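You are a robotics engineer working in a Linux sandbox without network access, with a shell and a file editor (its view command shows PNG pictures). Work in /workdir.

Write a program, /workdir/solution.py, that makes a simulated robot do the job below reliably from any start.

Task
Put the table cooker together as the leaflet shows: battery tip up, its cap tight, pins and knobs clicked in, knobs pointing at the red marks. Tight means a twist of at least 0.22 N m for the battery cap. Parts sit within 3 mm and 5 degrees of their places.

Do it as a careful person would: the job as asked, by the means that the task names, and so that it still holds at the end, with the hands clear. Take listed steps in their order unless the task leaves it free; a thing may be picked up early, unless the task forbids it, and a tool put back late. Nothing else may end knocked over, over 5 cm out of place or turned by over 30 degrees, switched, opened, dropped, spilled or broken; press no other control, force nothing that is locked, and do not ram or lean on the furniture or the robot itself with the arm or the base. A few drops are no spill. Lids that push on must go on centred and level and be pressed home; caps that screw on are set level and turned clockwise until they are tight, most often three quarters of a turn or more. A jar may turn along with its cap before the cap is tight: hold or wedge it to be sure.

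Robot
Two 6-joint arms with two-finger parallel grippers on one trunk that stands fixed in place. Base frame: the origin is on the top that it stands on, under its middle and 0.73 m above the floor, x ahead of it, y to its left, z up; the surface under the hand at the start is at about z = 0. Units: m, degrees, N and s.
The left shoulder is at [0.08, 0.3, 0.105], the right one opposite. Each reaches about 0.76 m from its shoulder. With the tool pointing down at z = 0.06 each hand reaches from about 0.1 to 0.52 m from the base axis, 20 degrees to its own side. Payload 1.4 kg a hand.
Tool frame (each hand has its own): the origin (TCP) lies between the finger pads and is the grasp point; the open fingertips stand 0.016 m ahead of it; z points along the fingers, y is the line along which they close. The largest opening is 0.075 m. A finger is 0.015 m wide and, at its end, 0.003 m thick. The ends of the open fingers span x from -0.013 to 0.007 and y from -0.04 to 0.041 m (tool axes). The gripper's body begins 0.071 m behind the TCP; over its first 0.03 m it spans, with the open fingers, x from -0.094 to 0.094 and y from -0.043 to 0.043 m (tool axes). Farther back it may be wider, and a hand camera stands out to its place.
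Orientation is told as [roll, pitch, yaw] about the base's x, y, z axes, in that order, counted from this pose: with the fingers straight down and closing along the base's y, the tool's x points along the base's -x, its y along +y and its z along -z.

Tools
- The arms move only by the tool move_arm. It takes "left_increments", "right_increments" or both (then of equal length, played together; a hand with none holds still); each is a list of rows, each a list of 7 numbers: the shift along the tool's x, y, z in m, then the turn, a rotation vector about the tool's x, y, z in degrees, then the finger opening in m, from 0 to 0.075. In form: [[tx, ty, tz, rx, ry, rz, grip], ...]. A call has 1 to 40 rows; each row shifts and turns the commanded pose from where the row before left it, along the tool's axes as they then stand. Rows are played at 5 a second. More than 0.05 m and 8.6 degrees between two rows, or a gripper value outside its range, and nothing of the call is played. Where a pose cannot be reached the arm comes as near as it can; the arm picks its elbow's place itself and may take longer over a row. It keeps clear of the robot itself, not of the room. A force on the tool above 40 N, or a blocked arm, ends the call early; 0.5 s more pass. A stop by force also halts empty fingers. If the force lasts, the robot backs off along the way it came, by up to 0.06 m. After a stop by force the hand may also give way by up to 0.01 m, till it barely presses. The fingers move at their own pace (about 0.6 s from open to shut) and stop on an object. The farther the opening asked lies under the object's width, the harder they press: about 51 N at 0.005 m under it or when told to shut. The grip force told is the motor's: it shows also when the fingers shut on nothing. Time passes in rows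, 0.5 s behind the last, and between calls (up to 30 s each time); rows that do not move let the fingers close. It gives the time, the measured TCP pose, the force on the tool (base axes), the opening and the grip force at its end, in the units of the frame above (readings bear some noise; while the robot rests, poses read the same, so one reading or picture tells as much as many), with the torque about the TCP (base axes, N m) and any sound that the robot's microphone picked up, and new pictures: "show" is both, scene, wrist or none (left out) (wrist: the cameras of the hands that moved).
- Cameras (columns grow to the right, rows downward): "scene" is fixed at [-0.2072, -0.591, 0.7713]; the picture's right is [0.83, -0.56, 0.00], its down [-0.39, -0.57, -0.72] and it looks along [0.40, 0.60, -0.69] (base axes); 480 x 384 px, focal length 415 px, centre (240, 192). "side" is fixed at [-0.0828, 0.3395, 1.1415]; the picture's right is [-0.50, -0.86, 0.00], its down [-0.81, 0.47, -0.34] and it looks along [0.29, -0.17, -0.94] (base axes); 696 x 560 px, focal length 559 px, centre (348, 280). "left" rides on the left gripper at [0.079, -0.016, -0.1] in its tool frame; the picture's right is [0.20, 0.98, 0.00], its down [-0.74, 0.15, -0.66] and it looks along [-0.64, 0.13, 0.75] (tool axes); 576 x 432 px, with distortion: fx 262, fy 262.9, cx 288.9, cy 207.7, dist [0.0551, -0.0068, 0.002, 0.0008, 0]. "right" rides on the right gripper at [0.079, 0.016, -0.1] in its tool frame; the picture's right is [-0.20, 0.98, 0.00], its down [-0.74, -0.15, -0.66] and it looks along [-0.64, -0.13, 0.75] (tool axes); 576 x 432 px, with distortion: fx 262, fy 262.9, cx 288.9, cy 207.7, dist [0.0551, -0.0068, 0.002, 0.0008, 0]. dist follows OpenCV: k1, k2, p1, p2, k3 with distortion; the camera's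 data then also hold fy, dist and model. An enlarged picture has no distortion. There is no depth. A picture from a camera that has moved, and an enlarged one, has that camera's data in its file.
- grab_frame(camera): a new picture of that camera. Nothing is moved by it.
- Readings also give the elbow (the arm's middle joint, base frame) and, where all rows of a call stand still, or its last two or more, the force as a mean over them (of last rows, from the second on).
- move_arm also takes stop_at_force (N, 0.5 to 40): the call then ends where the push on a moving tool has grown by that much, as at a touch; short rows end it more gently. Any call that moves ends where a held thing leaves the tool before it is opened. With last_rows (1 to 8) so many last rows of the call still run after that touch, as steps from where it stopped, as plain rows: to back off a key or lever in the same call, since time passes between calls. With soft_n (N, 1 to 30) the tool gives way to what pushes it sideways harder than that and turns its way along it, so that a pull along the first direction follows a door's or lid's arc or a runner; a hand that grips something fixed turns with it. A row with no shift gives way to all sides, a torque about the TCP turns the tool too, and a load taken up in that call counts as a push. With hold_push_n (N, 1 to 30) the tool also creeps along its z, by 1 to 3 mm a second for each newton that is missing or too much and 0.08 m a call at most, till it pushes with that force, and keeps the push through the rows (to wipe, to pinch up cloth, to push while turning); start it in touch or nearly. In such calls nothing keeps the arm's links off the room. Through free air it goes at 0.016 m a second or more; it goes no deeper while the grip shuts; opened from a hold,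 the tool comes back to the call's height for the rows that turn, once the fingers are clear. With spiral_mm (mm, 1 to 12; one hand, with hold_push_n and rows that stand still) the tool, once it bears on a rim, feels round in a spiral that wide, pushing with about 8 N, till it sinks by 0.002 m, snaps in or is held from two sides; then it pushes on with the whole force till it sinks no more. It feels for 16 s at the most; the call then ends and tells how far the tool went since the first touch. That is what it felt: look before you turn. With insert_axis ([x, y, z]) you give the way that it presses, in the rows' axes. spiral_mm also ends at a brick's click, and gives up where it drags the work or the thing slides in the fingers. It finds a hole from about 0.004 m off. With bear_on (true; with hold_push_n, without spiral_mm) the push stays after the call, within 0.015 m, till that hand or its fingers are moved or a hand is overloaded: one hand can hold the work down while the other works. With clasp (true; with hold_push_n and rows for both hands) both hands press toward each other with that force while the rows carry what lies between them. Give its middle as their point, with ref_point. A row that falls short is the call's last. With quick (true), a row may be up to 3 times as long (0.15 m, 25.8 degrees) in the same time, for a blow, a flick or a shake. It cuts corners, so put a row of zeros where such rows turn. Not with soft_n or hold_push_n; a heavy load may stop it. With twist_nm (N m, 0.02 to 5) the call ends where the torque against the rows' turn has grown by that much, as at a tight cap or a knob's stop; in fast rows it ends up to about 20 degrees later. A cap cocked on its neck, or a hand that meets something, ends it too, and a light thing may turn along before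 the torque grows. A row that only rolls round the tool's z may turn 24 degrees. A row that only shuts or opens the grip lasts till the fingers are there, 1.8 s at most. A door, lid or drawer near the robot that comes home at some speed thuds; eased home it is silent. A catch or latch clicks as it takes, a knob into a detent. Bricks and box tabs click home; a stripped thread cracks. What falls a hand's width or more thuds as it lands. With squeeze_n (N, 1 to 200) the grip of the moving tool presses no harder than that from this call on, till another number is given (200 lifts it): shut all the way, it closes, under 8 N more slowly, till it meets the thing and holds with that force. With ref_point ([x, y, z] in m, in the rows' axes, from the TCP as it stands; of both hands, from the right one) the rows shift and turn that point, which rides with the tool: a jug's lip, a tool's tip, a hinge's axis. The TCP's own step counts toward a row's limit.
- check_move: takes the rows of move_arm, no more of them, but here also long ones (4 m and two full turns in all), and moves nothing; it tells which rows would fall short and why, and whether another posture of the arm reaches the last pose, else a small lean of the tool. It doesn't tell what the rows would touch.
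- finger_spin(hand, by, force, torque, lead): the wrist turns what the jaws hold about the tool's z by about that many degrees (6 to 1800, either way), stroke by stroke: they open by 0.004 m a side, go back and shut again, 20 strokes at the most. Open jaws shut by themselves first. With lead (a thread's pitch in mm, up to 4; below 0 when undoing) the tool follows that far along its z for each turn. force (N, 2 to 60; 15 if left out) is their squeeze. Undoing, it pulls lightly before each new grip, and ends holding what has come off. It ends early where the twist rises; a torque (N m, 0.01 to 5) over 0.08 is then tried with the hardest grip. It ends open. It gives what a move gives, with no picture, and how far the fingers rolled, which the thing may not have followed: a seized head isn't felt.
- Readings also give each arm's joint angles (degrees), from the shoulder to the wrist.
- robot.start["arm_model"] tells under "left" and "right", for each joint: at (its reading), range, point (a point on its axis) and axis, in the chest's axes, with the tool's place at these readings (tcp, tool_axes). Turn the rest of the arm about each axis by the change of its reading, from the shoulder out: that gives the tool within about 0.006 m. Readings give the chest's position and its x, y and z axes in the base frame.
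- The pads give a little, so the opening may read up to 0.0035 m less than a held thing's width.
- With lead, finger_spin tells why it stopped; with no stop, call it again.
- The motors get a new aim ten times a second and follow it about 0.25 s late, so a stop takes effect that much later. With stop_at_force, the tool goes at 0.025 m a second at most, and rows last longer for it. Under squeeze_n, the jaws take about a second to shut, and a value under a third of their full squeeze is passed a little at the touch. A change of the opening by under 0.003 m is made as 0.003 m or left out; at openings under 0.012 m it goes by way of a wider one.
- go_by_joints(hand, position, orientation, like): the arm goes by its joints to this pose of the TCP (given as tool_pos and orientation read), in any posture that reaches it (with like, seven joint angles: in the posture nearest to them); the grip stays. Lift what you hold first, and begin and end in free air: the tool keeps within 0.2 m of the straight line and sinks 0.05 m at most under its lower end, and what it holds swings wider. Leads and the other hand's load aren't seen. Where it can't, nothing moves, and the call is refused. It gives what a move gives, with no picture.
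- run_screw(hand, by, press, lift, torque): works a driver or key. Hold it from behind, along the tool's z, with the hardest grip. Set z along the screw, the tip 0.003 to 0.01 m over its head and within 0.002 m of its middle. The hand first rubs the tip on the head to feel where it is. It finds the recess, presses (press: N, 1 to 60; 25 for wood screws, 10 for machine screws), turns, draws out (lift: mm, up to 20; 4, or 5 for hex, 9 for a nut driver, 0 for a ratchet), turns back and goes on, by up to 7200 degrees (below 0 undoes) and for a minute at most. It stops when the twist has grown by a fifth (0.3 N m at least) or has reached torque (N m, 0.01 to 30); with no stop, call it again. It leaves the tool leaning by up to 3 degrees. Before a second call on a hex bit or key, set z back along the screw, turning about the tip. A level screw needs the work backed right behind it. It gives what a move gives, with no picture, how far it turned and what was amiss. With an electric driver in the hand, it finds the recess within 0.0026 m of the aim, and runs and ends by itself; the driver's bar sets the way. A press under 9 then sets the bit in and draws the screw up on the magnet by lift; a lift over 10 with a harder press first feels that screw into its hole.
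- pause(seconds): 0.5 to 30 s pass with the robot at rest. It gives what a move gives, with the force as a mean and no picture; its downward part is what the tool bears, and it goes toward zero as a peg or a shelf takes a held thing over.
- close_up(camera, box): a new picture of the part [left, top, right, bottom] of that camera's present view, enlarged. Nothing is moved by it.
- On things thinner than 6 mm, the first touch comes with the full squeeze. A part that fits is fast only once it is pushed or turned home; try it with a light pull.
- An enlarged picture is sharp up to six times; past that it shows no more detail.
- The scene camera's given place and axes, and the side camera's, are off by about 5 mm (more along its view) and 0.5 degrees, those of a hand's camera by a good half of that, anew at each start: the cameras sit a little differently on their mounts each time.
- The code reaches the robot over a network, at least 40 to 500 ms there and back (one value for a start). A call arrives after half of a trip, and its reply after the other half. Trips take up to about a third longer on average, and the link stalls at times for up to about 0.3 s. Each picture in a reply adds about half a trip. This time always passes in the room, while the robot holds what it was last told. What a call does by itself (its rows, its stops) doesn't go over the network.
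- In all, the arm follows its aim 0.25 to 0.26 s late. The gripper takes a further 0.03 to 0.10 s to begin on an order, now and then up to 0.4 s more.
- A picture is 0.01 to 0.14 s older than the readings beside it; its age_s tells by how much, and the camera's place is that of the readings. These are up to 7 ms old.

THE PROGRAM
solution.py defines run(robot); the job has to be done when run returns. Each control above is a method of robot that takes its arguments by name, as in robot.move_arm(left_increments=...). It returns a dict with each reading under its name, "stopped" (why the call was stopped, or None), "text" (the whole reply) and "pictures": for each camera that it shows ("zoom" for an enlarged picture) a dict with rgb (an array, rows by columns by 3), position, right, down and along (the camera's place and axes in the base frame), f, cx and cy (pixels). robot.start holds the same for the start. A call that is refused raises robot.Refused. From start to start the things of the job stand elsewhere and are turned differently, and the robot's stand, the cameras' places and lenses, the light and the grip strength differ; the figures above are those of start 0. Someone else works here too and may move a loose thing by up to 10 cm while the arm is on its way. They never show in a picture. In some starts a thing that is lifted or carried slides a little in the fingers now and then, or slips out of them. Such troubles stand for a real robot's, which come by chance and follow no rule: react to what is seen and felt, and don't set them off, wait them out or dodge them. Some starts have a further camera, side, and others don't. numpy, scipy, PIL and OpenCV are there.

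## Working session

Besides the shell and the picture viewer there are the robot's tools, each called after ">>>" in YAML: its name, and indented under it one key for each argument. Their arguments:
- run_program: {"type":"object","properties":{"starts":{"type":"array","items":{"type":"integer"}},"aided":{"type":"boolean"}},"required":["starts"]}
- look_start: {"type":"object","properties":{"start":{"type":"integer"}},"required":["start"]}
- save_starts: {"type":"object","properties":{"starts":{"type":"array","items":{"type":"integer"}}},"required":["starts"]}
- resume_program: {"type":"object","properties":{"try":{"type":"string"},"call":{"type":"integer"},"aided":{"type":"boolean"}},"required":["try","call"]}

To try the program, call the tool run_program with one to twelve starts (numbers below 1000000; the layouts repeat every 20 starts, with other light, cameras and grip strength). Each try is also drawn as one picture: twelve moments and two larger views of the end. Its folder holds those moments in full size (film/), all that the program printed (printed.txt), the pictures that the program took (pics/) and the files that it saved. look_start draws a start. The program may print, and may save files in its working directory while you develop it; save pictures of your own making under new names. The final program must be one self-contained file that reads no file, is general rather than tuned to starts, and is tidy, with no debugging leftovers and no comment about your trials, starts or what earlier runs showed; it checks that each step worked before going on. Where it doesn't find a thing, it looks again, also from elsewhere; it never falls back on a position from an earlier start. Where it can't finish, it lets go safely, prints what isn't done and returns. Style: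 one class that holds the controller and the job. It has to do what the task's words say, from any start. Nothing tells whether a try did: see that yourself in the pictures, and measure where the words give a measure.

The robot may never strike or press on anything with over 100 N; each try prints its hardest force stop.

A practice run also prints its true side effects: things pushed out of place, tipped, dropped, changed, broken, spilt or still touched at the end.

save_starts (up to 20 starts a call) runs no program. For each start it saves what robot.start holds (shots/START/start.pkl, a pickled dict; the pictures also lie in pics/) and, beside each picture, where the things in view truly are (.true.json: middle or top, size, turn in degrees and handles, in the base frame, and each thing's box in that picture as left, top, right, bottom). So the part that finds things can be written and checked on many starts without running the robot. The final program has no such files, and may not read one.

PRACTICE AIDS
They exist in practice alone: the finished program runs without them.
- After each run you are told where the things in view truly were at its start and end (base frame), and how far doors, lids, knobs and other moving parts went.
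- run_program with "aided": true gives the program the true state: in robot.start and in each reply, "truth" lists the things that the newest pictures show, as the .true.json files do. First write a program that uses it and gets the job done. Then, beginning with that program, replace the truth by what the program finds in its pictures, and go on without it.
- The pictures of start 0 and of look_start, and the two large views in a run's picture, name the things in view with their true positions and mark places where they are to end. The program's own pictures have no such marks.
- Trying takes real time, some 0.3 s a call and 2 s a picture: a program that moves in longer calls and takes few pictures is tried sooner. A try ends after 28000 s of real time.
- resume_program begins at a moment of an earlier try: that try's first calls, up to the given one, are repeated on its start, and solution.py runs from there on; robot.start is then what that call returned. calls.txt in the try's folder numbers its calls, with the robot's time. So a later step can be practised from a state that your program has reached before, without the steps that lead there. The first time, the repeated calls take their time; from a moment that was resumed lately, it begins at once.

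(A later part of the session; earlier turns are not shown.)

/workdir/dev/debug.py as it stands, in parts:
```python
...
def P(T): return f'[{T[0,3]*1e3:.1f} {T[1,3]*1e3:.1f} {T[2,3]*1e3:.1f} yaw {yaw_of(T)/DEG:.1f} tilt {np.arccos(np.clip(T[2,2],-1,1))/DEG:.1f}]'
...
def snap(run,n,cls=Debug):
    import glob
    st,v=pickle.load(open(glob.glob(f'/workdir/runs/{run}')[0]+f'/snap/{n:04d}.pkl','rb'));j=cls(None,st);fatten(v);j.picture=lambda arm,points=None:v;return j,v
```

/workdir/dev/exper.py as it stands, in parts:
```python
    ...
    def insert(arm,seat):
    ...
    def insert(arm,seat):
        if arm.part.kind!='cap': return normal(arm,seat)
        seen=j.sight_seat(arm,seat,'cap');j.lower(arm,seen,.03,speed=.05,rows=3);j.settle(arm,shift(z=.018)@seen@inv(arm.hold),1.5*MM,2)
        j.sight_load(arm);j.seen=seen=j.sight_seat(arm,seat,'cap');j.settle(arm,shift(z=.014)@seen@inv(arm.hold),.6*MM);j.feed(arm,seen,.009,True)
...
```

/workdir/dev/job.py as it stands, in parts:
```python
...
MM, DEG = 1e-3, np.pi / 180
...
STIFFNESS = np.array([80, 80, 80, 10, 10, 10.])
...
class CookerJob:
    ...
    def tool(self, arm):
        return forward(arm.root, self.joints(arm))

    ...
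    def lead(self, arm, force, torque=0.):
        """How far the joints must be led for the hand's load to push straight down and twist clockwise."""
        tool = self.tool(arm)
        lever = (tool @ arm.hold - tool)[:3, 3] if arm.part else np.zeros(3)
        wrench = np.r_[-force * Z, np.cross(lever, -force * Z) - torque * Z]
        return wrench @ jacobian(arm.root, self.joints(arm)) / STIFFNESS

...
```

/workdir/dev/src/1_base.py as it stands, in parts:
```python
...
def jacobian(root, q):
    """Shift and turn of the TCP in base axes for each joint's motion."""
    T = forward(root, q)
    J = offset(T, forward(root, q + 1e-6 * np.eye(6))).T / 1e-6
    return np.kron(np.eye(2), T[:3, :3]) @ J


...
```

```bash
cd /workdir/dev; grep -n "" ../runs/018_start58/log.txt | awk -F: '{print}' | grep -vE "EASE|  match |settle x" | sed -n '/PLAN cap/,$p' | grep -vE " CAP [0-9]+ | ARC |CAPLOOK [0-9]|grip " | cut -c1-230 | head -90; ls ../runs/018_start58; cat ../runs/018_start58/printed.txt | tail
```

```text
93: 201   PLAN cap  right final=True c1.0 t-20 [370.8 -305.1 0.0 yaw 70.0 tilt 0.0] -> [390.2 26.2 57.0 yaw -66.6 tilt 0.0] cpu 0
94: 201   > pick  
95: 204    > sight_part right cap[370.8 -305.1 0.0 yaw -0.0 tilt 0.0] [370.8 -305.1 0.0 yaw -0.0 tilt 0.0] 0.022 
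97: 205    < sight_part [369.9 -306.8 -0.2 yaw -0.0 tilt 0.3] cpu 0.3
103: 208    > sight_part right cap[370.8 -305.1 0.0 yaw -0.0 tilt 0.0] [369.9 -306.8 -0.2 yaw -0.0 tilt 0.3] 0.008 
105: 209    < sight_part [370.0 -307.3 -0.4 yaw -0.0 tilt 0.6] cpu 0.2
111: 214    load change [-1.11 -0.26  0.48 -0.29  0.47  0.  ] vs plan (tool) [ 1.2  -0.24 -1.05] opening 44.8
112: 214   < pick True cpu 1.1
113: 214   > put  
115: 218    load change [-0.21 -0.12 -0.14 -0.18  0.91  0.  ] vs plan (tool) [ 1.35 -0.37 -0.85] opening 44.8
116: 218    > sight_seat right [390.2 26.2 57.0 yaw -66.6 tilt 0.0] cap 
117: 219    < sight_seat [387.1 25.4 57.1 yaw -66.6 tilt 0.2] cpu 0.3
118: 220    lower 30.0 -> 33.4 [ 1.82  1.07 33.39  0.61  0.02  0.4 ] F [0.1, -0.7, -1.1]
123: 223    load change [ 0.22  0.09  0.13  0.38 -0.76  0.  ] vs plan (tool) [ 1.18 -0.27 -1.04] opening 44.8
124: 223    > sight_seat right [390.2 26.2 57.0 yaw -66.6 tilt 0.0] cap 
125: 224    < sight_seat [388.3 24.3 57.4 yaw -66.7 tilt 0.2] cpu 0.4
130: 227    > feed right [388.3 24.3 57.4 yaw -66.7 tilt 0.2] 0.009 True 
131: 228     lower 7.0 -> 6.9 [ 0.73  0.31  6.94 -0.13  0.04 -0.03] F [0.7, 0.4, 0.1]
132: 229     lower 4.9 -> 5.6 [ 1.05  0.11  5.65 -0.03  0.34 -0.67] F [0.7, 0.9, 3.6]
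133: 230     lower 3.6 -> 5.6 [ 0.88  0.07  5.65  0.06  0.44 -0.4 ] F [3.8, 1.2, 4.7]
134: 230     > feel_round right [388.3 24.3 57.4 yaw -66.7 tilt 0.2] 0.005645 
135: 233     < feel_round 0.004837 cpu 0.0
136: 234     lower -1.0 -> 5.1 [ 0.82  0.22  5.06  0.13  1.24 -0.64] F [-4.1, -3.1, 2.5]
137: 234    < feed 0.005054 cpu 0.1
138: 235    CAP start [ 1.9   0.56  6.47  0.13  1.64 -0.94] T [-0.13, 0.3, 0.15] F [-1.9, 0.0, -2.2] lag [ 0.11 -0.32  0.25 -0.3   0.1  -0.13] open 0.0448
141: 236    > sight_seat right [390.2 26.2 57.0 yaw -6.6 tilt 0.0] cap 
142: 237    < sight_seat [388.7 24.0 56.9 yaw -6.6 tilt 0.1] cpu 0.3
153: 246    > sight_seat right [390.2 26.2 57.0 yaw -6.6 tilt 0.0] cap 
154: 247    < sight_seat [388.7 23.9 57.0 yaw -6.6 tilt 0.1] cpu 0.5
166: 257    > sight_seat right [390.2 26.2 57.0 yaw -6.6 tilt 0.0] cap 
167: 258    < sight_seat [388.8 24.4 56.9 yaw -6.5 tilt 0.1] cpu 0.4
179: 268    > sight_seat right [390.2 26.2 57.0 yaw -6.6 tilt 0.0] cap 
180: 269    < sight_seat [388.6 24.1 56.8 yaw -6.5 tilt 0.2] cpu 0.4
191: 278    > sight_seat right [390.2 26.2 57.0 yaw -6.6 tilt 0.0] cap 
192: 279    < sight_seat [388.6 24.5 56.9 yaw -6.5 tilt 0.1] cpu 0.5
204: 289    > sight_seat right [390.2 26.2 57.0 yaw -6.6 tilt 0.0] cap 
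205: 290    < sight_seat [388.6 24.5 56.9 yaw -6.5 tilt 0.2] cpu 0.3
216: 299    > sight_seat right [390.2 26.2 57.0 yaw -6.6 tilt 0.0] cap 
217: 300    < sight_seat [388.9 24.6 57.0 yaw -6.3 tilt 0.1] cpu 0.4
229: 310    > sight_seat right [390.2 26.2 57.0 yaw -6.6 tilt 0.0] cap 
230: 311    < sight_seat [388.9 24.8 57.0 yaw -6.4 tilt 0.2] cpu 0.3
241: 320    > sight_seat right [390.2 26.2 57.0 yaw -6.6 tilt 0.0] cap 
242: 321    < sight_seat [389.2 25.1 57.0 yaw -6.3 tilt 0.2] cpu 0.4
245: 323    bear (3, 0) F [-0.3, -1.8, 2.0] T [0.26, -0.31, -0.11] at [388.08  30.3   53.49] lead [0.29 0.7  0.97 0.16 1.87 0.65]
246: 324    CAP twist 0 [ -5.62   2.14  -3.97   0.48   3.58 -10.54] T [0.25, -0.42, -0.06] F [-1.2, -1.3, 2.5] lag [0.26 0.72 0.99 0.2  1.74 1.04] open 0.0445
247: 325    bear (3, 0.3) F [-2.1, -0.8, 3.1] T [0.3, -0.46, -0.06] at [389.55  29.08  53.49] lead [0.21 0.75 0.89 0.2  2.12 2.02]
248: 326    CAP twist 0.3 [ -3.92   3.04  -3.96   0.49   3.58 -10.64] T [0.19, -0.34, 0.05] F [-0.7, -1.3, 4.1] lag [0.21 0.75 0.89 0.2  2.12 2.02] open 0.0445
249: 327    bear (3, 0.5) F [-5.7, -2.9, 1.6] T [0.33, -0.55, 0.04] at [390.08  28.54  53.19] lead [-0.13  0.91  0.62  0.4   2.15  2.77]
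250: 328    CAP twist 0.5 [ -3.22   3.31  -4.25   0.49   3.48 -10.84] T [0.33, -0.59, 0.02] F [-4.5, -3.0, 1.4] lag [-0.13  0.91  0.62  0.4   2.15  2.77] open 0.0445
251: 329    bear (3, 0.5) F [-6.6, -3.3, 1.3] T [0.34, -0.59, -0.06] at [390.18  28.43  53.19] lead [-0.16  0.87  0.72  0.32  2.26  2.94]
252: 330    CAP twist 0.5 [ -3.18   3.4   -4.25   0.49   3.48 -10.84] T [0.28, -0.44, 0.08] F [-5.6, -3.1, 1.0] lag [-0.17  0.86  0.73  0.31  2.26  2.93] open 0.0445
253: 331    bear (3, 0.7) F [-9.0, -3.1, -0.5] T [0.44, -0.77, 0.06] at [390.26  28.39  53.18] lead [-0.33  0.81  0.85  0.15  2.35  3.92]
254: 332    CAP twist 0.7 [ -3.01   3.43  -4.26   0.4    3.39 -11.  ] T [0.39, -0.72, 0.05] F [-8.4, -3.6, 0.1] lag [-0.34  0.87  0.76  0.23  2.33  3.8 ] open 0.0445
255: 333    bear (3, 0.9) F [-1.6, -1.3, 2.1] T [0.38, -0.96, 0.1] at [390.46  28.24  53.18] lead [-0.47  0.85  0.8   0.22  2.49  4.86]
256: 334    CAP twist 0.9 [ -2.79   3.53  -4.36   0.24   3.3  -11.43] T [0.34, -0.87, 0.11] F [-3.6, -1.6, 2.3] lag [-0.49  0.91  0.67  0.31  2.48  4.57] open 0.0445
257: 335    bear (3, 1.2) F [-6.0, -2.6, 1.0] T [0.54, -1.14, 0.27] at [390.71  27.92  52.88] lead [-0.63  0.87  0.67  0.33  2.83  6.32]
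258: 336    CAP twist 1.2 [ -2.36   3.62  -4.56  -0.02   3.23 -11.92] T [0.53, -1.14, 0.21] F [-6.2, -2.0, 1.8] lag [-0.67  0.87  0.72  0.24  2.74  6.13] open 0.0445
259: 337    bear (3, 1.5) F [-6.9, -2.5, 1.4] T [0.63, -1.26, 0.26] at [390.91  27.77  52.78] lead [-0.88  0.9   0.65  0.42  3.03  7.04]
260: 338    CAP twist 1.5 [ -2.2    3.71  -4.66  -0.19   3.24 -12.15] T [0.58, -1.3, 0.21] F [-9.4, -4.4, -0.5] lag [-0.87  0.82  0.78  0.25  3.07  6.92] open 0.0445
261: 339    bear (3, 2) F [-5.8, -1.4, 3.0] T [0.5, -1.13, 0.38] at [391.07  27.52  52.77] lead [-1.25  0.9   0.72  0.32  3.32  6.82]
262: 340    CAP twist 2 [ -1.89   3.83  -4.66  -0.19   3.15 -12.35] T [0.62, -1.21, 0.32] F [-5.5, -1.6, 2.6] lag [-1.26  0.95  0.64  0.4   3.3   6.71] open 0.0445
263: 341    bear (3, 2.5) F [-7.6, -0.5, 0.8] T [0.53, -1.14, 0.27] at [391.35  27.31  52.77] lead [-1.56  0.8   0.83  0.24  3.85  6.69]
264: 342    CAP twist 2.5 [ -1.68   4.04  -4.66  -0.27   3.15 -12.51] T [0.54, -1.03, 0.29] F [-6.8, -0.7, 1.5] lag [-1.58  0.84  0.76  0.32  3.84  6.56] open 0.0445
266: 344    > sight_seat right [390.2 26.2 57.0 yaw -6.6 tilt 0.0] cap 
267: 345    < sight_seat [390.4 23.8 57.0 yaw -6.6 tilt 0.2] cpu 0.4
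269: 346    CAPLOOK end [-0.17 -0.29  5.31  0.77  0.25  0.  ] 0.7667950589612555 [390.4 23.8 57.0 yaw -6.6 tilt 0.2]
270: 347    > check_seat right cap[390.2 26.2 57.0 yaw -66.6 tilt 0.0] True 
271: 347     > sight_seat right [390.2 26.2 57.0 yaw -66.6 tilt 0.0] cap 
272: 348     < sight_seat [389.6 24.6 57.2 yaw -66.4 tilt 0.2] cpu 0.4
274: 349    < check_seat fit(0.77 ) cpu 0.7
275: 349   < put None cpu 9.3
276: 349  < advance None cpu 10.4
277: 349  > advance cap[389.9 25.8 61.5 yaw -66.6 tilt 0.6] 
278: 349   PLAN cap  left final=True c0.7 t-10 [389.9 25.8 61.5 yaw 73.4 tilt 0.6] -> [390.2 26.2 57.0 yaw 73.4 tilt 0.0] cpu 0
279: 349   > pick  
280: 354    > sight_part left cap[389.9 25.8 61.5 yaw -66.6 tilt 0.6] [389.9 25.8 61.5 yaw -66.6 tilt 0.6] 0.022 
282: 355    < sight_part [388.5 24.4 61.5 yaw -66.6 tilt 0.6] cpu 0.2
287: 357    > sight_part left cap[389.9 25.8 61.5 yaw -66.6 tilt 0.6] [388.5 24.4 61.5 yaw -66.6 tilt 0.6] 0.008 
289: 358    < sight_part [390.2 26.2 62.2 yaw -66.6 tilt 1.1] cpu 0.3
294: 362    load change [ 0.77 -0.34 -0.36 -1.51  1.93 -0.  ] vs plan (tool) [-1.32 -0.3   1.17] opening 45.1
295: 362   < pick True cpu 0.8
296: 362   > put  
298: 366    load change [-0.51 -0.11 -0.29 -0.95  3.05  0.05] vs plan (tool) [-0.85 -0.41  1.53] opening 45.1
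299: 366    > sight_seat left [390.2 26.2 57.0 yaw 73.4 tilt 0.0] cap 
300: 367    < sight_seat [389.6 26.9 58.7 yaw 73.8 tilt 1.0] cpu 0.5
301: 368    lower 30.0 -> 5.9 [ 2.19  1.83  5.9   1.78 -1.67 -0.31] F [-6.7, 4.4, -11.0]
306: 371    load change [-0.88 -0.12 -1.25 -0.9   3.74 -0.02] vs plan (tool) [-0.09 -0.59  2.85] opening 45.1
307: 371    > sight_seat left [390.2 26.2 57.0 yaw 73.4 tilt 0.0] cap 
308: 372    < sight_seat [389.9 27.0 58.2 yaw 73.6 tilt 1.0] cpu 0.6
313: 375    > feed left [389.9 27.0 58.2 yaw 73.6 tilt 1.0] 0.009 True 
calls.txt
ck_13.pkl
ck_survey.pkl
film
film.png
log.txt
ov
pics
printed.txt
snap
solution.py
erical gradient, "
        "at least (edge_order + 1) elements are required.")
ValueError: Shape of array too small to calculate a numerical gradient, at least (edge_order + 1) elements are required.

done: [13]
```

```bash
cd /workdir/dev; sed -n 1,160p src/1_base.py | sed -n '60,160p'; sed -n 330,346p ../runs/018_start58/calls.txt | cut -c1-330; ls ../runs/018_start58/snap | tail -30 | tr '\n' ' '
```

```text
    return np.concatenate([D[..., :3, 3], Rotation.from_matrix(D[..., :3, :3]).as_rotvec()], -1)


def swing(a, b):
    """The shortest rotation that takes direction a to direction b."""
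    axis = np.cross(a, b)
    angle = np.arctan2(norm(axis), a @ b)
    return pose(Rotation.from_rotvec(axis / (norm(axis) + 1e-12) * angle).as_matrix())


def yaw_of(T):
    return np.arctan2(T[1, 0], T[0, 0])


def upright(T, z=0):
    return shift(T[0, 3], T[1, 3], z) @ turn(2, yaw_of(T))


def raised(tools, height):
    """Tool poses drawn back by a height, as nearly upward as the plane of the fingers allows."""
    up = Z - tools[..., 2:3, 1] * tools[..., :3, 1]
    return pose(p=up * np.asarray(height)[..., None] / norm(up, axis=-1, keepdims=True)) @ tools


def carry_over(T):
    """Matrix that expresses a small nudge of a frame in the frame T inside it."""
    R, p = T[:3, :3], T[:3, 3]
    return np.block([[R.T, R.T @ np.cross(np.eye(3), p).T], [np.zeros((3, 3)), R.T]])


def spread(shifts, turns, frame=np.eye(4)):
    """Covariance of a pose that is uncertain by so many mm and degrees in the given frame."""
    sigma = np.r_[np.ones(3) * shifts * MM, np.ones(3) * turns * DEG]
    A = carry_over(inv(frame)) * sigma
    return A @ A.T


# ---------------------------------------------------------------- the arms

SHOULDER = {'left': shift(.06, .3, .105), 'right': shift(.06, -.3, .105)}
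UPPER_ARM, FOREARM, WRIST_LINK, ELBOW_BEND = .264, .2522, .074, 13.76 * DEG
WRIST_IN_TOOL = np.array([-.044, 0, -.1663])
DOWN = turn(1, np.pi)
JOINT_MIN = np.radians([-148, -88, 2, -88, -88, -118])
JOINT_MAX = np.radians([148, 118, 175, 88, 88, 118])
STIFFNESS = np.array([80, 80, 80, 10, 10, 10.])
OPEN = .075


def links(root, q):
    """Frames of the turret, upper arm, forearm, wrist and tool."""
    q0, q1, q2, q3, q4, q5 = np.moveaxis(q, -1, 0)
    turret = root @ turn(2, q0)
    upper = turret @ shift(.02) @ turn(1, q1 - np.pi / 2)
    fore = upper @ shift(UPPER_ARM) @ turn(1, q2 - ELBOW_BEND)
    wrist = fore @ shift(FOREARM) @ turn(1, q3 + ELBOW_BEND - np.pi / 2) @ shift(z=-WRIST_LINK)
    tool = wrist @ turn(0, -q4) @ turn(2, -q5) @ DOWN @ pose(p=-WRIST_IN_TOOL)
    return turret, upper, fore, wrist, tool


def forward(root, q):
    return links(root, q)[-1]


def inverse(root, T):
    """Joint angles for tool poses, and how far they stay inside their limits."""
    T = inv(root) @ T
    wrist = T[..., :3, 3] + T[..., :3, :3] @ WRIST_IN_TOOL
    q0 = np.arctan2(wrist[..., 1], wrist[..., 0])
    M = turn(2, -q0) @ T @ DOWN
    pitch = np.arctan2(M[..., 0, 2], M[..., 2, 2])
    q4 = np.arcsin(np.clip(M[..., 1, 2], -1, 1))
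    q5 = -np.arctan2(M[..., 1, 0], M[..., 1, 1])
    radius = norm(wrist[..., :2], axis=-1)
    r, z = radius - .02 + WRIST_LINK * np.sin(pitch), wrist[..., 2] + WRIST_LINK * np.cos(pitch)
    cosine = (r * r + z * z - UPPER_ARM ** 2 - FOREARM ** 2) / (2 * UPPER_ARM * FOREARM)
    bend = np.arccos(np.clip(cosine, -1, 1))
    q1 = np.pi / 2 - np.arctan2(z, r) - np.arctan2(FOREARM * np.sin(bend),
                                                   UPPER_ARM + FOREARM * np.cos(bend))
    q2 = bend + ELBOW_BEND
    q = np.stack([q0, q1, q2, pitch + np.pi - q1 - q2, q4, q5], -1)
    room = np.minimum(q - JOINT_MIN, JOINT_MAX - q).min(-1)
    return q, np.minimum.reduce([room, bend - .3, 10 * (radius - .06)])


def jacobian(root, q):
    """Shift and turn of the TCP in base axes for each joint's motion."""
    T = forward(root, q)
    J = offset(T, forward(root, q + 1e-6 * np.eye(6))).T / 1e-6
    return np.kron(np.eye(2), T[:3, :3]) @ J


def dead_band(q):
    """How far friction lets each joint trail its command; it grows with the load."""
    turret, upper, fore, wrist, _ = links(np.eye(4), q)
    shoulder, elbow, hand = [(link - turret)[:3, 3] @ turret[:3, 0] for link in (upper, fore, wrist)]
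    at_elbow = 21 * (hand - elbow)
    at_shoulder = at_elbow + 31 * (elbow - shoulder)
    return np.radians([.3, .17 + .13 * abs(at_shoulder), .17 + .13 * abs(at_elbow), .75, .8, .7])


330 645.2 s pause
331 646.3 s move_arm
332 648.0 s pause
333 649.1 s move_arm
334 650.8 s pause
335 652.1 s move_arm
336 653.8 s pause
337 655.0 s move_arm
338 656.7 s pause
339 658.0 s move_arm
340 659.7 s pause
341 661.2 s move_arm
342 663.0 s pause
343 664.7 s move_arm
344 665.8 s move_arm
345 666.0 s close_up
346 666.7 s close_up
0259.pkl 0269.pkl 0270.pkl 0279.pkl 0280.pkl 0290.pkl 0291.pkl 0300.pkl 0301.pkl 0311.pkl 0312.pkl 0321.pkl 0322.pkl 0345.pkl 0346.pkl 0348.pkl 0349.pkl 0355.pkl 0358.pkl 0362.pkl 0366.pkl 0367.pkl 0371.pkl 0372.pkl 0386.pkl 0387.pkl 0397.pkl 0398.pkl 0408.pkl 0409.pkl 
```

```bash
cd /workdir/dev; cat debug.py; cat raw.py; cat lg.py
```

```text
"""development wrapper: logs, overlays, checkpoints"""
import sys,os,time,pickle,traceback,functools,subprocess
os.environ.setdefault('OMP_NUM_THREADS','1');os.environ.setdefault('OPENBLAS_NUM_THREADS','1')
import job
from job import *
cv2.setNumThreads(1)
np.set_printoptions(precision=2,suppress=True,linewidth=220)
PAL=np.array([(200,160,110),(255,255,255),(0,0,0),(255,255,0),(255,120,0),(255,0,0),(0,0,255),(130,70,60)],np.uint8)
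UN=np.array([1e3]*3+[1/DEG]*3)
def gam(a,g=.65): return (255*(a/255.)**g).astype(np.uint8)
def draw(view,solids,T,scenery=(),im=None,col=(0,255,0),px=8):
    if im is None: im=gam(view.rgb)
    for u,v in model_edges(view,solids,T,scenery,px).pixels-.5: cv2.circle(im,(int(u*16),int(v*16)),9,col,-1,cv2.LINE_AA,4)
    return im
def P(T): return f'[{T[0,3]*1e3:.1f} {T[1,3]*1e3:.1f} {T[2,3]*1e3:.1f} yaw {yaw_of(T)/DEG:.1f} tilt {np.arccos(np.clip(T[2,2],-1,1))/DEG:.1f}]'
def short(x):
    if isinstance(x,Record):
        if hasattr(x,'side'): return x.side
        if hasattr(x,'name'): return x.name+(P(x.T) if x.T is not None else '')
        if hasattr(x,'rgb'): return f'view{getattr(x,"n","")}'
        if hasattr(x,'score'): return f'fit({x.score:.2f} {P(x.T) if hasattr(x,"T") else ""})'
        return 'rec('+','.join(f'{k}={short(v)}' for k,v in vars(x).items())+')'
    if isinstance(x,np.ndarray): return P(x) if x.shape==(4,4) else str(x) if x.size<13 else f'arr{x.shape}'
    if isinstance(x,(list,tuple)): return '('+','.join(map(short,x))+')' if len(x)<7 else f'list{len(x)}'
    if isinstance(x,float): return f'{x:.4g}'
    return str(x)
def slim(v):
    for k in('tones','labels'): setattr(v,k,None)
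    v.blurred={};return v
def fatten(v): v.tones=np.log(v.rgb.astype(np.float32)+20);return v
class Debug(CookerJob):
    TRACE=()
    def __init__(s,robot,state=None):
        s.n=0;s.f=open('log.txt','a');s.depth=0;s.t0=time.time();s.shown=None;os.makedirs('ov',exist_ok=True)
        if state is None: super().__init__(robot)
        else:
            s.__dict__.update(state);s.robot=robot
            for v in s.wide_views: fatten(v)
        if not hasattr(job,'fit0'): job.fit0=job.fit
        def fit(view,solids,T,prior,doubt,scenery=(),*a,**k):
            f=job.fit0(view,solids,T,prior,doubt,scenery,*a,**k);name=next((k for k,v in SHAPES.items() if v is solids),'other')
            if s.FITS: s.log(f'fit {name} v{getattr(view,"n","")} {f.score:.2f} {P(f.T)} d={offset(prior,f.T)*UN}')
            if hasattr(view,'n'):
                if s.shown is None or s.shown[0] is not view: s.flush();s.shown=(view,{})
                key=(name,tuple((f.T[:3,3]*30).round()))
                if key not in s.shown[1] or s.shown[1][key][0]<f.score: s.shown[1][key]=(f.score,solids,f.T,scenery)
            return f
        job.fit=fit
        for name in s.TRACE: setattr(s,name,s.traced(name,getattr(s,name)))
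    FITS=True
    def flush(s):
        if s.shown:
            v,F=s.shown;im=gam(v.rgb)
            for (sc,S,T,sce),col in zip(sorted(F.values(),key=lambda f:-f[0]),[(0,255,0),(255,0,255),(0,255,255)]): draw(v,S,T,sce,im,col)
            cv2.putText(im,str(v.n),(4,16),0,.55,(255,0,0),2);cv2.imwrite(f'ov/{v.n:04d}.jpg',im[:,:,::-1],[1,92]);s.shown=None
    def traced(s,name,f):
        def g(*a,**k):
            s.log(f'> {name} '+' '.join(map(short,a))+' '+' '.join(f'{x}={short(y)}' for x,y in k.items()));s.depth+=1;t=time.process_time()
            try: r=f(*a,**k)
            except Exception as e: s.depth-=1;s.log(f'! {name}: {e!r}');raise
            s.depth-=1;t=time.process_time()-t
            if r is not None or t>3: s.log(f'< {name} {short(r)} cpu {t:.1f}')
            return r
        return g
    def log(s,*a): print(f'{s.n:4d} '+' '*s.depth+' '.join(map(str,a)),file=s.f,flush=True)
    def call(s,control,**k):
        r=super().call(control,**k);s.n+=1
        t=r.get('text','')
        if r.get('stopped'): s.log('STOPPED',r['stopped'])
        if control in('finger_spin',) or 'sound' in t.lower() or 'heard' in t.lower(): s.log('TEXT',{a:b for a,b in r.items() if not a.startswith(('left_','right_','chest','pictures','text','truth'))})
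        return r
    def picture(s,arm,points=None):
        v=super().picture(arm,points);v.n=s.n;s.flush();s.shown=(v,{})
        if s.clutter is not None:
            os.makedirs('snap',exist_ok=True);st={k:x for k,x in s.__dict__.items() if k not in('robot','f','shown','depth','t0','examined','chart','wide_views') and not callable(x)};st['reply']={k:x for k,x in s.reply.items() if k!='pictures'};st['wide_views']=[]
            pickle.dump((st,slim(Record(**vars(v)))),open(f'snap/{s.n:04d}.pkl','wb'))
        return v
    def checkpoint(s,name):
        keep=[(v,v.tones,v.labels,v.blurred) for v in s.wide_views]
        for v in s.wide_views: slim(v)
        st={k:v for k,v in s.__dict__.items() if k not in('robot','f','shown','depth','t0','examined') and not callable(v)};st['reply']={k:v for k,v in s.reply.items() if k!='pictures'}
        pickle.dump(st,open(f'ck_{name}.pkl','wb'));s.log('CHECKPOINT',name,f'real {time.time()-s.t0:.0f} cpu {time.process_time():.0f} clock {s.reply["clock"]}')
        for v,a,b,c in keep: v.tones,v.labels,v.blurred=a,b,c
def load(path,cls=Debug,robot=None): return cls(robot,pickle.load(open(path,'rb')))
def chart_image(j,f=2):
    w=j.chart[...,0]+1e-9;im=np.stack([j.chart[...,1]/w*255,j.chart[...,1]/w*255,255*(w>1e-6)],-1);C=CELLS.reshape(-1,3)+.004*Z
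    for S,T,c in [(j.room.screens,j.room.T,(255,0,0))]+[(SHAPES[t.kind],t.T,(0,200,0)) for t in j.things()]:
        m=(distance(S,apply(inv(T),C))<.003).reshape(w.shape);im[m]=.4*im[m]+.6*np.array(c)
    if j.clutter is not None: im[j.clutter<0]=(255,0,255)
    return cv2.resize(im[::-1,::-1].astype(np.uint8),None,fx=f,fy=f,interpolation=0)
def snap(run,n,cls=Debug):
    import glob
    st,v=pickle.load(open(glob.glob(f'/workdir/runs/{run}')[0]+f'/snap/{n:04d}.pkl','rb'));j=cls(None,st);fatten(v);j.picture=lambda arm,points=None:v;return j,v
import sys,glob;sys.path.insert(0,'/workdir/dev')
from debug import *
from show import sheet
"""raw.py RUN s:n ...: raw snapshots"""
I=[]
for a in sys.argv[2:]:
    s,n=a.split(':');f=min(glob.glob(f'/workdir/runs/{sys.argv[1]}*start{s}/snap/*.pkl'),key=lambda f:abs(int(f[-8:-4])+.1-int(n)))
    I.append(gam(pickle.load(open(f,'rb'))[1].rgb,.55))
w=576 if len(I)<7 else 432
sheet(I,'/tmp/a.png',min(len(I),1750//w),(w,w*3//4))
import sys,glob,re
"""lg.py RUN [first last] [-v]: compact log"""
d=glob.glob(f'/workdir/runs/{sys.argv[1]}')[0];A=[a for a in sys.argv[2:] if a[0]!='-'];a,b=(int(A[0]),int(A[1])) if A else (0,9999);v='-v' in sys.argv
last=''
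for l in open(d+'/log.txt'):
    m=re.match(r'\s*(\d+) \s*(.*)',l)
    if not m or not a<=int(m[1])<=b: continue
    t=re.sub(r' +',' ',m[2]).replace('[ ','[');t=re.sub(r' cpu [\d.]+$','',t)
    if re.match("EXTRA {'(taken|stops so|head pan, tilt': .[-0-9., ]*.})|TEXT",t): continue
    t=t.replace('hand out of reach, approached as far as the arm can','OOR');t=re.sub(r'stopped in row.*limit at|\(the readings.*','',t)
    if v:
        if re.match('FOUND|> sight|EASE|CAL|CHECK|> (adv|pick|put|feed|insert|check|press|feel|set_d)|< (adv|put|fit_p|feed)',t): continue
        t=re.sub(r' sag .*','',t)
    else:
        if not re.match('PLAN|< check_seat|! |STOPPED|TEXT|EXTRA|< pick False|< feel|> search|< sight_part None',t): continue
        if t.startswith('!') and t.split(':',1)[1]==last: continue
        if t.startswith('!'): last=t.split(':',1)[1]
        else: last=''
        t=re.sub(r' \[.*-> .*','',t) if t.startswith('PLAN') else t.replace('< check_seat rec(error=','chk ').replace('RuntimeError','')
    print(m[1],t[:200],end='\n' if v else ' | ')
print()
```

```bash
cd /workdir/dev; cat > /tmp/t1.py <<'EOF'
import sys;sys.path.insert(0,'/workdir/dev')
from debug import *
import os;os.chdir('/tmp')
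j,v=snap('018*58',322)
a=j.right;print(a.reading/DEG,a.zero/DEG,a.sag/DEG,(a.aim-a.reading)/DEG,j.reply['right_joint angles'],P(j.tool(a)),j.tool(a)[:3,2])
J=jacobian(a.told_root,a.reading)
for lag in ([0.26,0.72,0.99,0.2,1.74,1.04],[-0.67,0.87,0.72,0.24,2.74,6.13]):
    print(np.linalg.solve(J.T,np.radians(lag)*STIFFNESS))
print(J)
print(j.lead(a,0,1.2)/DEG)
EOF
python /tmp/t1.py; python raw.py 018 58:224 58:238 58:280 58:322 58:346 58:362
```

```text
[ 32.32  31.44  83.41  56.74 -23.22 110.5 ] [ 0.08 -0.37 -0.12  0.24  1.15  1.57] [ 0.18 -0.06  0.07 -0.5   0.08  0.29] [ 0.55 -0.56  1.23 -0.48  3.12  0.87] [32.2, 31.7, 0.0, 82.9, 57.3, 66.7, 110.1] [388.6 26.3 74.3 yaw 101.9 tilt 156.7] [-0.09  0.39 -0.92]
[-4.74 -0.87 -4.57  0.57 -0.93 -0.91]
[-1.51 -0.03 -3.64  0.19 -0.34 -1.42]
[[-0.33 -0.02 -0.22 -0.17  0.09  0.04]
 [ 0.33 -0.02 -0.14 -0.11 -0.11  0.01]
 [-0.   -0.43 -0.29 -0.05 -0.1   0.  ]
 [-0.   -0.53 -0.53 -0.53 -0.84 -0.1 ]
 [-0.    0.85  0.85  0.85 -0.53  0.41]
 [ 1.   -0.    0.    0.   -0.15 -0.91]]
[-0.86  0.    0.    0.02  0.99  6.31]
```

View /tmp/a.png

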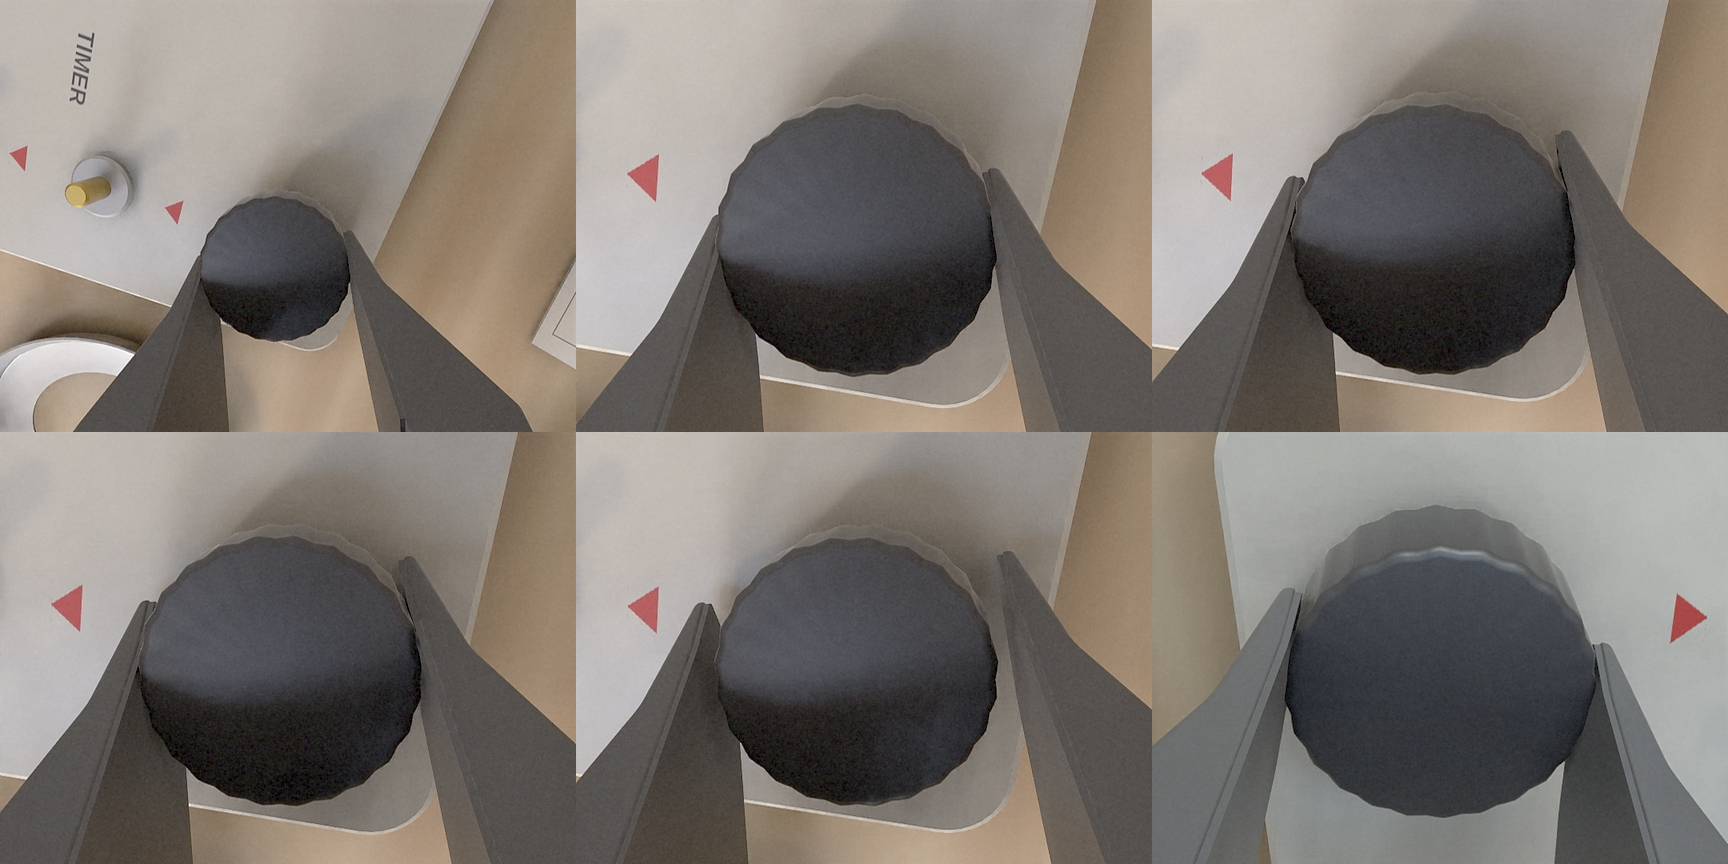

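```bash
cd /workdir/dev; python lg.py '018*57'; python lg.py '018*56'; python lg.py '018*60'; grep -n "PLAN white" ../runs/018_start57/log.txt | head -3;  python lg.py '018*57' 235 330 -v | grep -v "^[0-9]* match" | cut -c1-150 | head -90
```

```text
70 > search arr(200, 304) list19  | 175 PLAN drip pan left final=True c0.4 t27 | 208 < check_seat fit(0.81 ) | 208 PLAN copper pin left final=True c5.7 t-45 | 255 < feel_round 0.00511 | 272 < feel_round 0.006748 | 280 ! insert: ('the copper pin does not go in') | 295 PLAN copper pin left final=True c3.8 t-40 | 327 EXTRA {'heard': 'snap'} | 333 < check_seat fit(0.94 ) | 333 PLAN white pin left final=False c0.2 t100 | 358 PLAN white pin left final=True c4.7 t-45 | 389 EXTRA {'left OOR': "row 1 (row 1: the arm would meet the robot's body; short by 0.007 m and 2.0 degrees)"} | 389 ! press: ('the left arm was held up: out of reach') | 391 EXTRA {'left OOR': "row 1 (row 1: the arm would meet the robot's body; short by 0.005 m and 1.0 degrees)"} | 403 PLAN white pin left final=True c4.7 t-45 | 433 EXTRA {'left OOR': "row 1 (row 1: the arm would meet the robot's body; short by 0.007 m and 2.0 degrees)"} | 433 ! press: ('the left arm was held up: out of reach') | 435 EXTRA {'left OOR': "row 1 (row 1: the arm would meet the robot's body; short by 0.007 m and 2.0 degrees)"} | 447 PLAN white pin left final=True c4.7 t-45 | 476 EXTRA {'left OOR': "row 1 (row 1: the arm would meet the robot's body; short by 0.004 m and 1.0 degrees)"} | 476 ! press: ('the left arm was held up: out of reach') | 478 EXTRA {'left OOR': "row 1 (row 1: the arm would meet the robot's body; short by 0.007 m and 2.0 degrees)"} | 491 PLAN white pin left final=True c4.7 t-45 | 515 ! insert: Quit('real time limit') | 
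72 > search arr(200, 304) list19  | 152 PLAN battery left final=True c3.0 t-30 | 163 STOPPED stopped in row 9 (left hand): the held thing left the tool; the commanded pose is now the measured one | 163 ! pick: ('the left arm was held up: stopped in row 9 (left hand): the held thing left the tool; the commanded pose is now the measured one') | 165 > search arr(200, 304) (battery)  | 193 PLAN battery left final=True c3.3 t-30 | 253 EXTRA {'the left tool went since the first touch': [0.0063, 0.0055, 0.0006]} | 266 < feel_round 0.05177 | 287 < feel_round 0.0476 | 299 < feel_round 0.05088 | 313 < feel_round 0.04851 | 314 ! insert: ('the battery does not go in') | 333 PLAN battery left final=True c1.9 t20 | 367 < feel_round 0.002539 | 380 < feel_round 0.05069 | 392 < feel_round 0.05066 | 393 ! insert: ('the battery does not go in') | 407 PLAN battery left final=True c1.9 t20 | 441 < feel_round 0.002093 | 447 < check_seat fit(0.69 ) | 447 PLAN cap left final=True c1.2 t-20 | 475 ! feel_round: Quit('real time limit') | 
70 > search arr(200, 304) list19  | 139 PLAN copper pin left final=True c11.5 t-55 | 182 < feel_round 0.005023 | 186 EXTRA {'heard': 'snap'} | 192 < check_seat fit(0.91 ) | 192 PLAN white pin left final=False c1.7 t120 | 216 PLAN white pin left final=True c4.7 t-60 | 231 ! put: ('the left arm cannot get there') | 244 PLAN white pin left final=True c5.4 t-50 | 274 EXTRA {'heard': 'snap'} | 280 < check_seat fit(0.80 ) | 280 PLAN burner head left final=True c0.4 t10 | 313 < check_seat fit(0.77 ) | 313 PLAN flame ring left final=True c0.2 t0 | 343 < check_seat fit(0.89 ) | 343 PLAN ring cover left final=True c0.5 t10 | 371 < check_seat fit(0.86 ) | 
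268: 333   PLAN white pin  left final=False c0.2 t100 [460.5 262.6 5.5 yaw -11.1 tilt 90.0] -> [333.3 91.2 5.5 yaw -140.0 tilt 90.0] cpu 3
301: 358   PLAN white pin  left final=True c4.7 t-45 [333.3 91.2 5.5 yaw -23.4 tilt 90.0] -> [264.3 331.4 62.0 yaw 157.4 tilt 0.0] cpu 2
364: 403   PLAN white pin  left final=True c4.7 t-45 [296.4 46.0 5.5 yaw -43.4 tilt 90.0] -> [264.3 331.4 62.0 yaw 157.4 tilt 0.0] cpu 2
235 settle x3 [-0.25 0.34 0.81 0.02 0.06 -0.11]
236 lower 7.0 -> 9.2 [-0.59 -0.66 9.16 -0.27 0.32 0.2 ] F [-0.4, -1.9, 0.2]
237 lower 7.2 -> 8.8 [0. -0.06 8.8 0.23 0.36 0.21] F [0.8, -2.8, 2.9]
238 bear (np.int64(8),) F [-0.2, -1.6, 6.3] T [-0.06, -0.15, -0.03] at [256.84 383.96 68.2 ] lead [-0.16 0.35 0.91 -2.24 -6.27 -0.6 ]
239 bear (np.int64(13),) F [0.7, -0.5, 11.6] T [-0.15, -0.12, 0.05] at [255.83 384.41 67.53] lead [-0.47 0.84 1.6 -3.86 -10.8 -0.65]
240 bear (np.int64(18),) F [1.0, 3.5, 16.3] T [-0.22, -0.18, -0.01] at [255.28 383.83 66.96] lead [-0.15 1.18 2.34 -5.49 -15.09 -0.7 ]
241 bear (np.int64(23),) F [1.7, 0.9, 20.6] T [-0.22, -0.18, 0.03] at [254.46 383.36 66.6 ] lead [-0.33 1.77 2.85 -7.13 -19.46 -0.73]
242 bear (np.int64(28),) F [0.6, 0.1, 25.3] T [-0.23, -0.27, 0.04] at [253.32 382.6 65.23] lead [-0.35 2.28 3.21 -8.61 -23.63 -0.56]
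243 bear (np.int64(33),) F [1.0, 1.5, 27.3] T [-0.42, -0.59, 0.16] at [252.27 381.42 62.24] lead [-0.24 2.46 3.59 -9.97 -27.8 -0.74]
244 > touch_up left 0.0002007 
245 settle x1 [0.27 0.64 -0.98 -0.03 -0.15 -0.13]
246 load change [-0.22 -0.04 1.06 -0.28 -0.16 0. ] vs plan (tool) [4.25 -0. -1.54] opening 9.4
247 < sight_seat [257.7 383.5 60.9 yaw 147.2 tilt 0.4]
248 settle x1 [-0.11 0.37 0.28 0.2 0.11 -0.02]
249 lower 7.0 -> 8.3 [-1.12 0.94 8.35 0.45 0.46 -0.01] F [0.2, -0.1, -0.3]
250 lower 6.3 -> 6.5 [-1.16 1.59 6.48 0.5 -0.04 -0.09] F [0.2, 1.6, 1.6]
251 lower 4.5 -> 5.6 [-1.29 1.55 5.61 0.27 0.14 0.02] F [-1.4, -0.8, 3.5]
252 lower 3.6 -> 5.4 [-0.91 1.29 5.4 0.39 0.35 0.07] F [1.1, -0.5, 2.7]
255 < feel_round 0.00511
256 lower 3.1 -> 5.3 [-1.3 1.56 5.32 0.41 0.16 0.18] F [-0.9, 0.7, 3.4]
257 bear (np.int64(8),) F [-0.6, 0.6, 7.1] T [-0.1, -0.15, -0.02] at [256.96 381.62 65.11] lead [-0.25 0.27 1.12 -2.43 -6.3 -0.54]
258 bear (np.int64(13),) F [2.4, 0.2, 10.3] T [-0.28, -0.26, 0.05] at [255.97 381.59 63.22] lead [-0.37 0.81 1.38 -3.53 -10.84 -0.62]
259 bear (np.int64(18),) F [1.9, -1.1, 13.2] T [-0.27, -0.37, 0.06] at [255.27 380.82 61.34] lead [-0.16 1.3 1.98 -5.06 -15.15 -0.64]
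260 bear (np.int64(23),) F [1.8, 1.1, 19.9] T [0.07, 0.08, 0.07] at [254.83 380.78 59.76] lead [-0.07 1.81 2.76 -6.67 -19.28 -0.31]
261 bear (np.int64(28),) F [2.7, 1.2, 26.3] T [0.1, 0.13, 0.15] at [253.66 379.41 58.18] lead [-0.26 2.06 3.26 -8.53 -23.69 -0.71]
262 bear (np.int64(33),) F [3.5, 0.4, 31.9] T [0.2, 0.2, 0.16] at [252.26 378.43 56.48] lead [-0.34 2.46 3.84 -10.53 -27.76 -0.65]
263 > touch_up left 0.003679 
264 settle x1 [0.52 -1. 1.32 -0.23 0.17 0.2 ]
265 load change [-0.57 0.46 -3.28 0.34 0.14 -0.29] vs plan (tool) [4.51 0.06 -1.84] opening 9.4
266 < sight_seat [257.6 384.5 61.0 yaw 147.4 tilt 0.4]
267 settle x1 [0.23 -0.42 0.02 -0.04 0.03 -0.08]
268 lower 7.0 -> 8.9 [-0.89 -0.05 8.92 0.21 0.49 0.04] F [-0.3, 1.4, 0.5]
269 lower 6.9 -> 8.6 [-0.69 0.28 8.59 0.42 0.5 0.03] F [0.3, 0.7, 2.6]
272 < feel_round 0.006748
273 lower 4.7 -> 6.0 [-1.59 2.08 5.97 0.45 0.22 0.05] F [-0.2, 2.3, 2.4]
274 bear (np.int64(8),) F [1.2, -1.4, 6.0] T [-0.15, -0.1, 0.02] at [256.84 382.03 65.46] lead [-0.16 0.33 0.81 -2.06 -6.29 -0.41]
275 bear (np.int64(13),) F [2.5, 0.7, 10.4] T [-0.23, -0.19, -0.02] at [255.92 381.81 63.16] lead [-0.08 0.84 1.22 -3.19 -10.66 -0.37]
276 bear (np.int64(18),) F [3.2, -0.2, 16.4] T [0.08, 0.28, -0.05] at [255.31 381.49 60.76] lead [0.05 1.27 1.86 -4.55 -14.98 -0.4 ]
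277 bear (np.int64(23),) F [1.0, 0.2, 22.3] T [0.07, 0.14, -0.02] at [254.98 380.1 60.31] lead [0.21 1.98 2.68 -6.6 -19.36 -0.2 ]
278 bear (np.int64(28),) F [-0.8, 0.2, 26.2] T [0.04, 0.11, 0.01] at [253.91 379.17 58.83] lead [-0.07 2.16 3.2 -8.1 -23.57 -0.3 ]
279 bear (np.int64(33),) F [0.0, 1.5, 31.1] T [0.04, 0.1, 0.02] at [252.76 377.52 56.53] lead [0.12 2.66 3.63 -9.77 -27.58 -0.11]
280 > touch_up left 0.003029 
280 ! insert: RuntimeError('the copper pin does not go in')
280 ! put: RuntimeError('the copper pin does not go in')
280 ! advance: RuntimeError('the copper pin does not go in')
280 > recover 
287 load change [-0.2 -0.03 -1.39 -0.29 0.12 -0. ] vs plan (tool) [5.45 -0.28 -3.2 ] opening 9.4
289 settle x2 [0.02 0.57 -1.23 0.03 -0.33 -0.22]
290 lower 6.0 -> 6.2 [6.19 0.62 0.12 0.13 0.13 -0.13] F [-0.3, 0.0, -0.9]
291 lower 2.0 -> 1.4 [1.43 1.7 0.44 0.05 0.13 -0.35] F [-1.5, 0.9, -0.4]
292 lower -2.0 -> 1.6 [1.61 1.19 0.05 -0.25 -0.18 -0.14] F [-1.2, 1.6, 1.6]
294 grip 18.0 17.5 0.0
295 PLAN copper pin left final=True c3.8 t-40 [278.0 265.4 61.5 yaw -16.1 tilt 90.0] -> [257.6 382.9 62.0 yaw 147.4 tilt 0.0]
299 < sight_part [279.1 269.0 63.1 yaw -132.9 tilt 90.0]
300 settle x1 [-1.56 -0.38 0.85 -0.02 -0.12 -0.05]
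301 settle x1 [0.55 -0.71 -0.66 0.24 0. -0.18]
302 < sight_part [279.1 268.3 63.3 yaw -133.0 tilt 90.1]
304 settle x2 [0.8 0.37 -0.21 -0.03 0.11 0.28]
305 grip 0.0 9.4 56.4
307 load change [-0.8 0.21 0.38 0.18 0.29 0. ] vs plan (tool) [1.7 0.18 0.03] opening 9.4
307 < pick True
311 load change [0.01 -0.09 0.97 0.01 0.13 -0. ] vs plan (tool) [2.31 0.09 -0.73] opening 9.4
312 < sight_seat [257.6 384.1 62.2 yaw 147.6 tilt 0.8]
313 lower 27.0 -> 22.5 [2.14 3.59 22.47 0.44 -1.28 -0.63] F [0.2, -3.5, -1.2]
315 settle x2 [-1.41 0.04 2.58 -0.12 0.39 -0.02]
316 load change [0.03 -0.05 -0.38 -0.16 -0.1 -0. ] vs plan (tool) [2.04 0.04 -0.46] opening 9.4
317 < sight_seat [257.5 384.1 61.0 yaw 147.3 tilt 0.4]
320 settle x3 [0.11 -0.58 -0.11 -0.11 -0.18 0.2 ]
321 lower 7.0 -> 9.2 [-1.21 0.65 9.22 0.14 0.6 0.22] F [0.4, -2.8, -1.4]
322 lower 7.2 -> 7.3 [-1.72 2.17 7.33 0.48 0.23 -0.12] F [-1.4, -0.2, 1.3]
323 lower 5.3 -> 6.2 [-1.23 1.81 6.2 0.64 0.24 -0.05] F [0.7, 1.6, 1.7]
324 lower 4.2 -> 5.8 [-1.17 1.62 5.82 0.49 0.23 0.08] F [0.2, -0.2, 2.1]
325 bear (np.int64(8),) F [0.6, 2.2, 5.9] T [-0.15, -0.13, -0.02] at [256.82 381.75 65.57] lead [-0.3 0.36 1.04 -1.86 -5.92 -0.69]
326 bear (np.int64(13),) F [0.5, 0.9, 8.1] T [-0.22, -0.28, -0.01] at [256.22 381.23 63.79] lead [-0.16 1.02 1.57 -2.6 -10.02 -0.45]
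327 EXTRA {'heard': 'snap'}
327 bear (np.int64(18),) F [2.1, 0.5, 12.9] T [-0.23, -0.24, -0.01] at [255.48 381.39 58.37] lead [-0.16 1.47 1.61 -2.43 -13.94 -0.43]
330 grip 18.0 17.5 0.0
```

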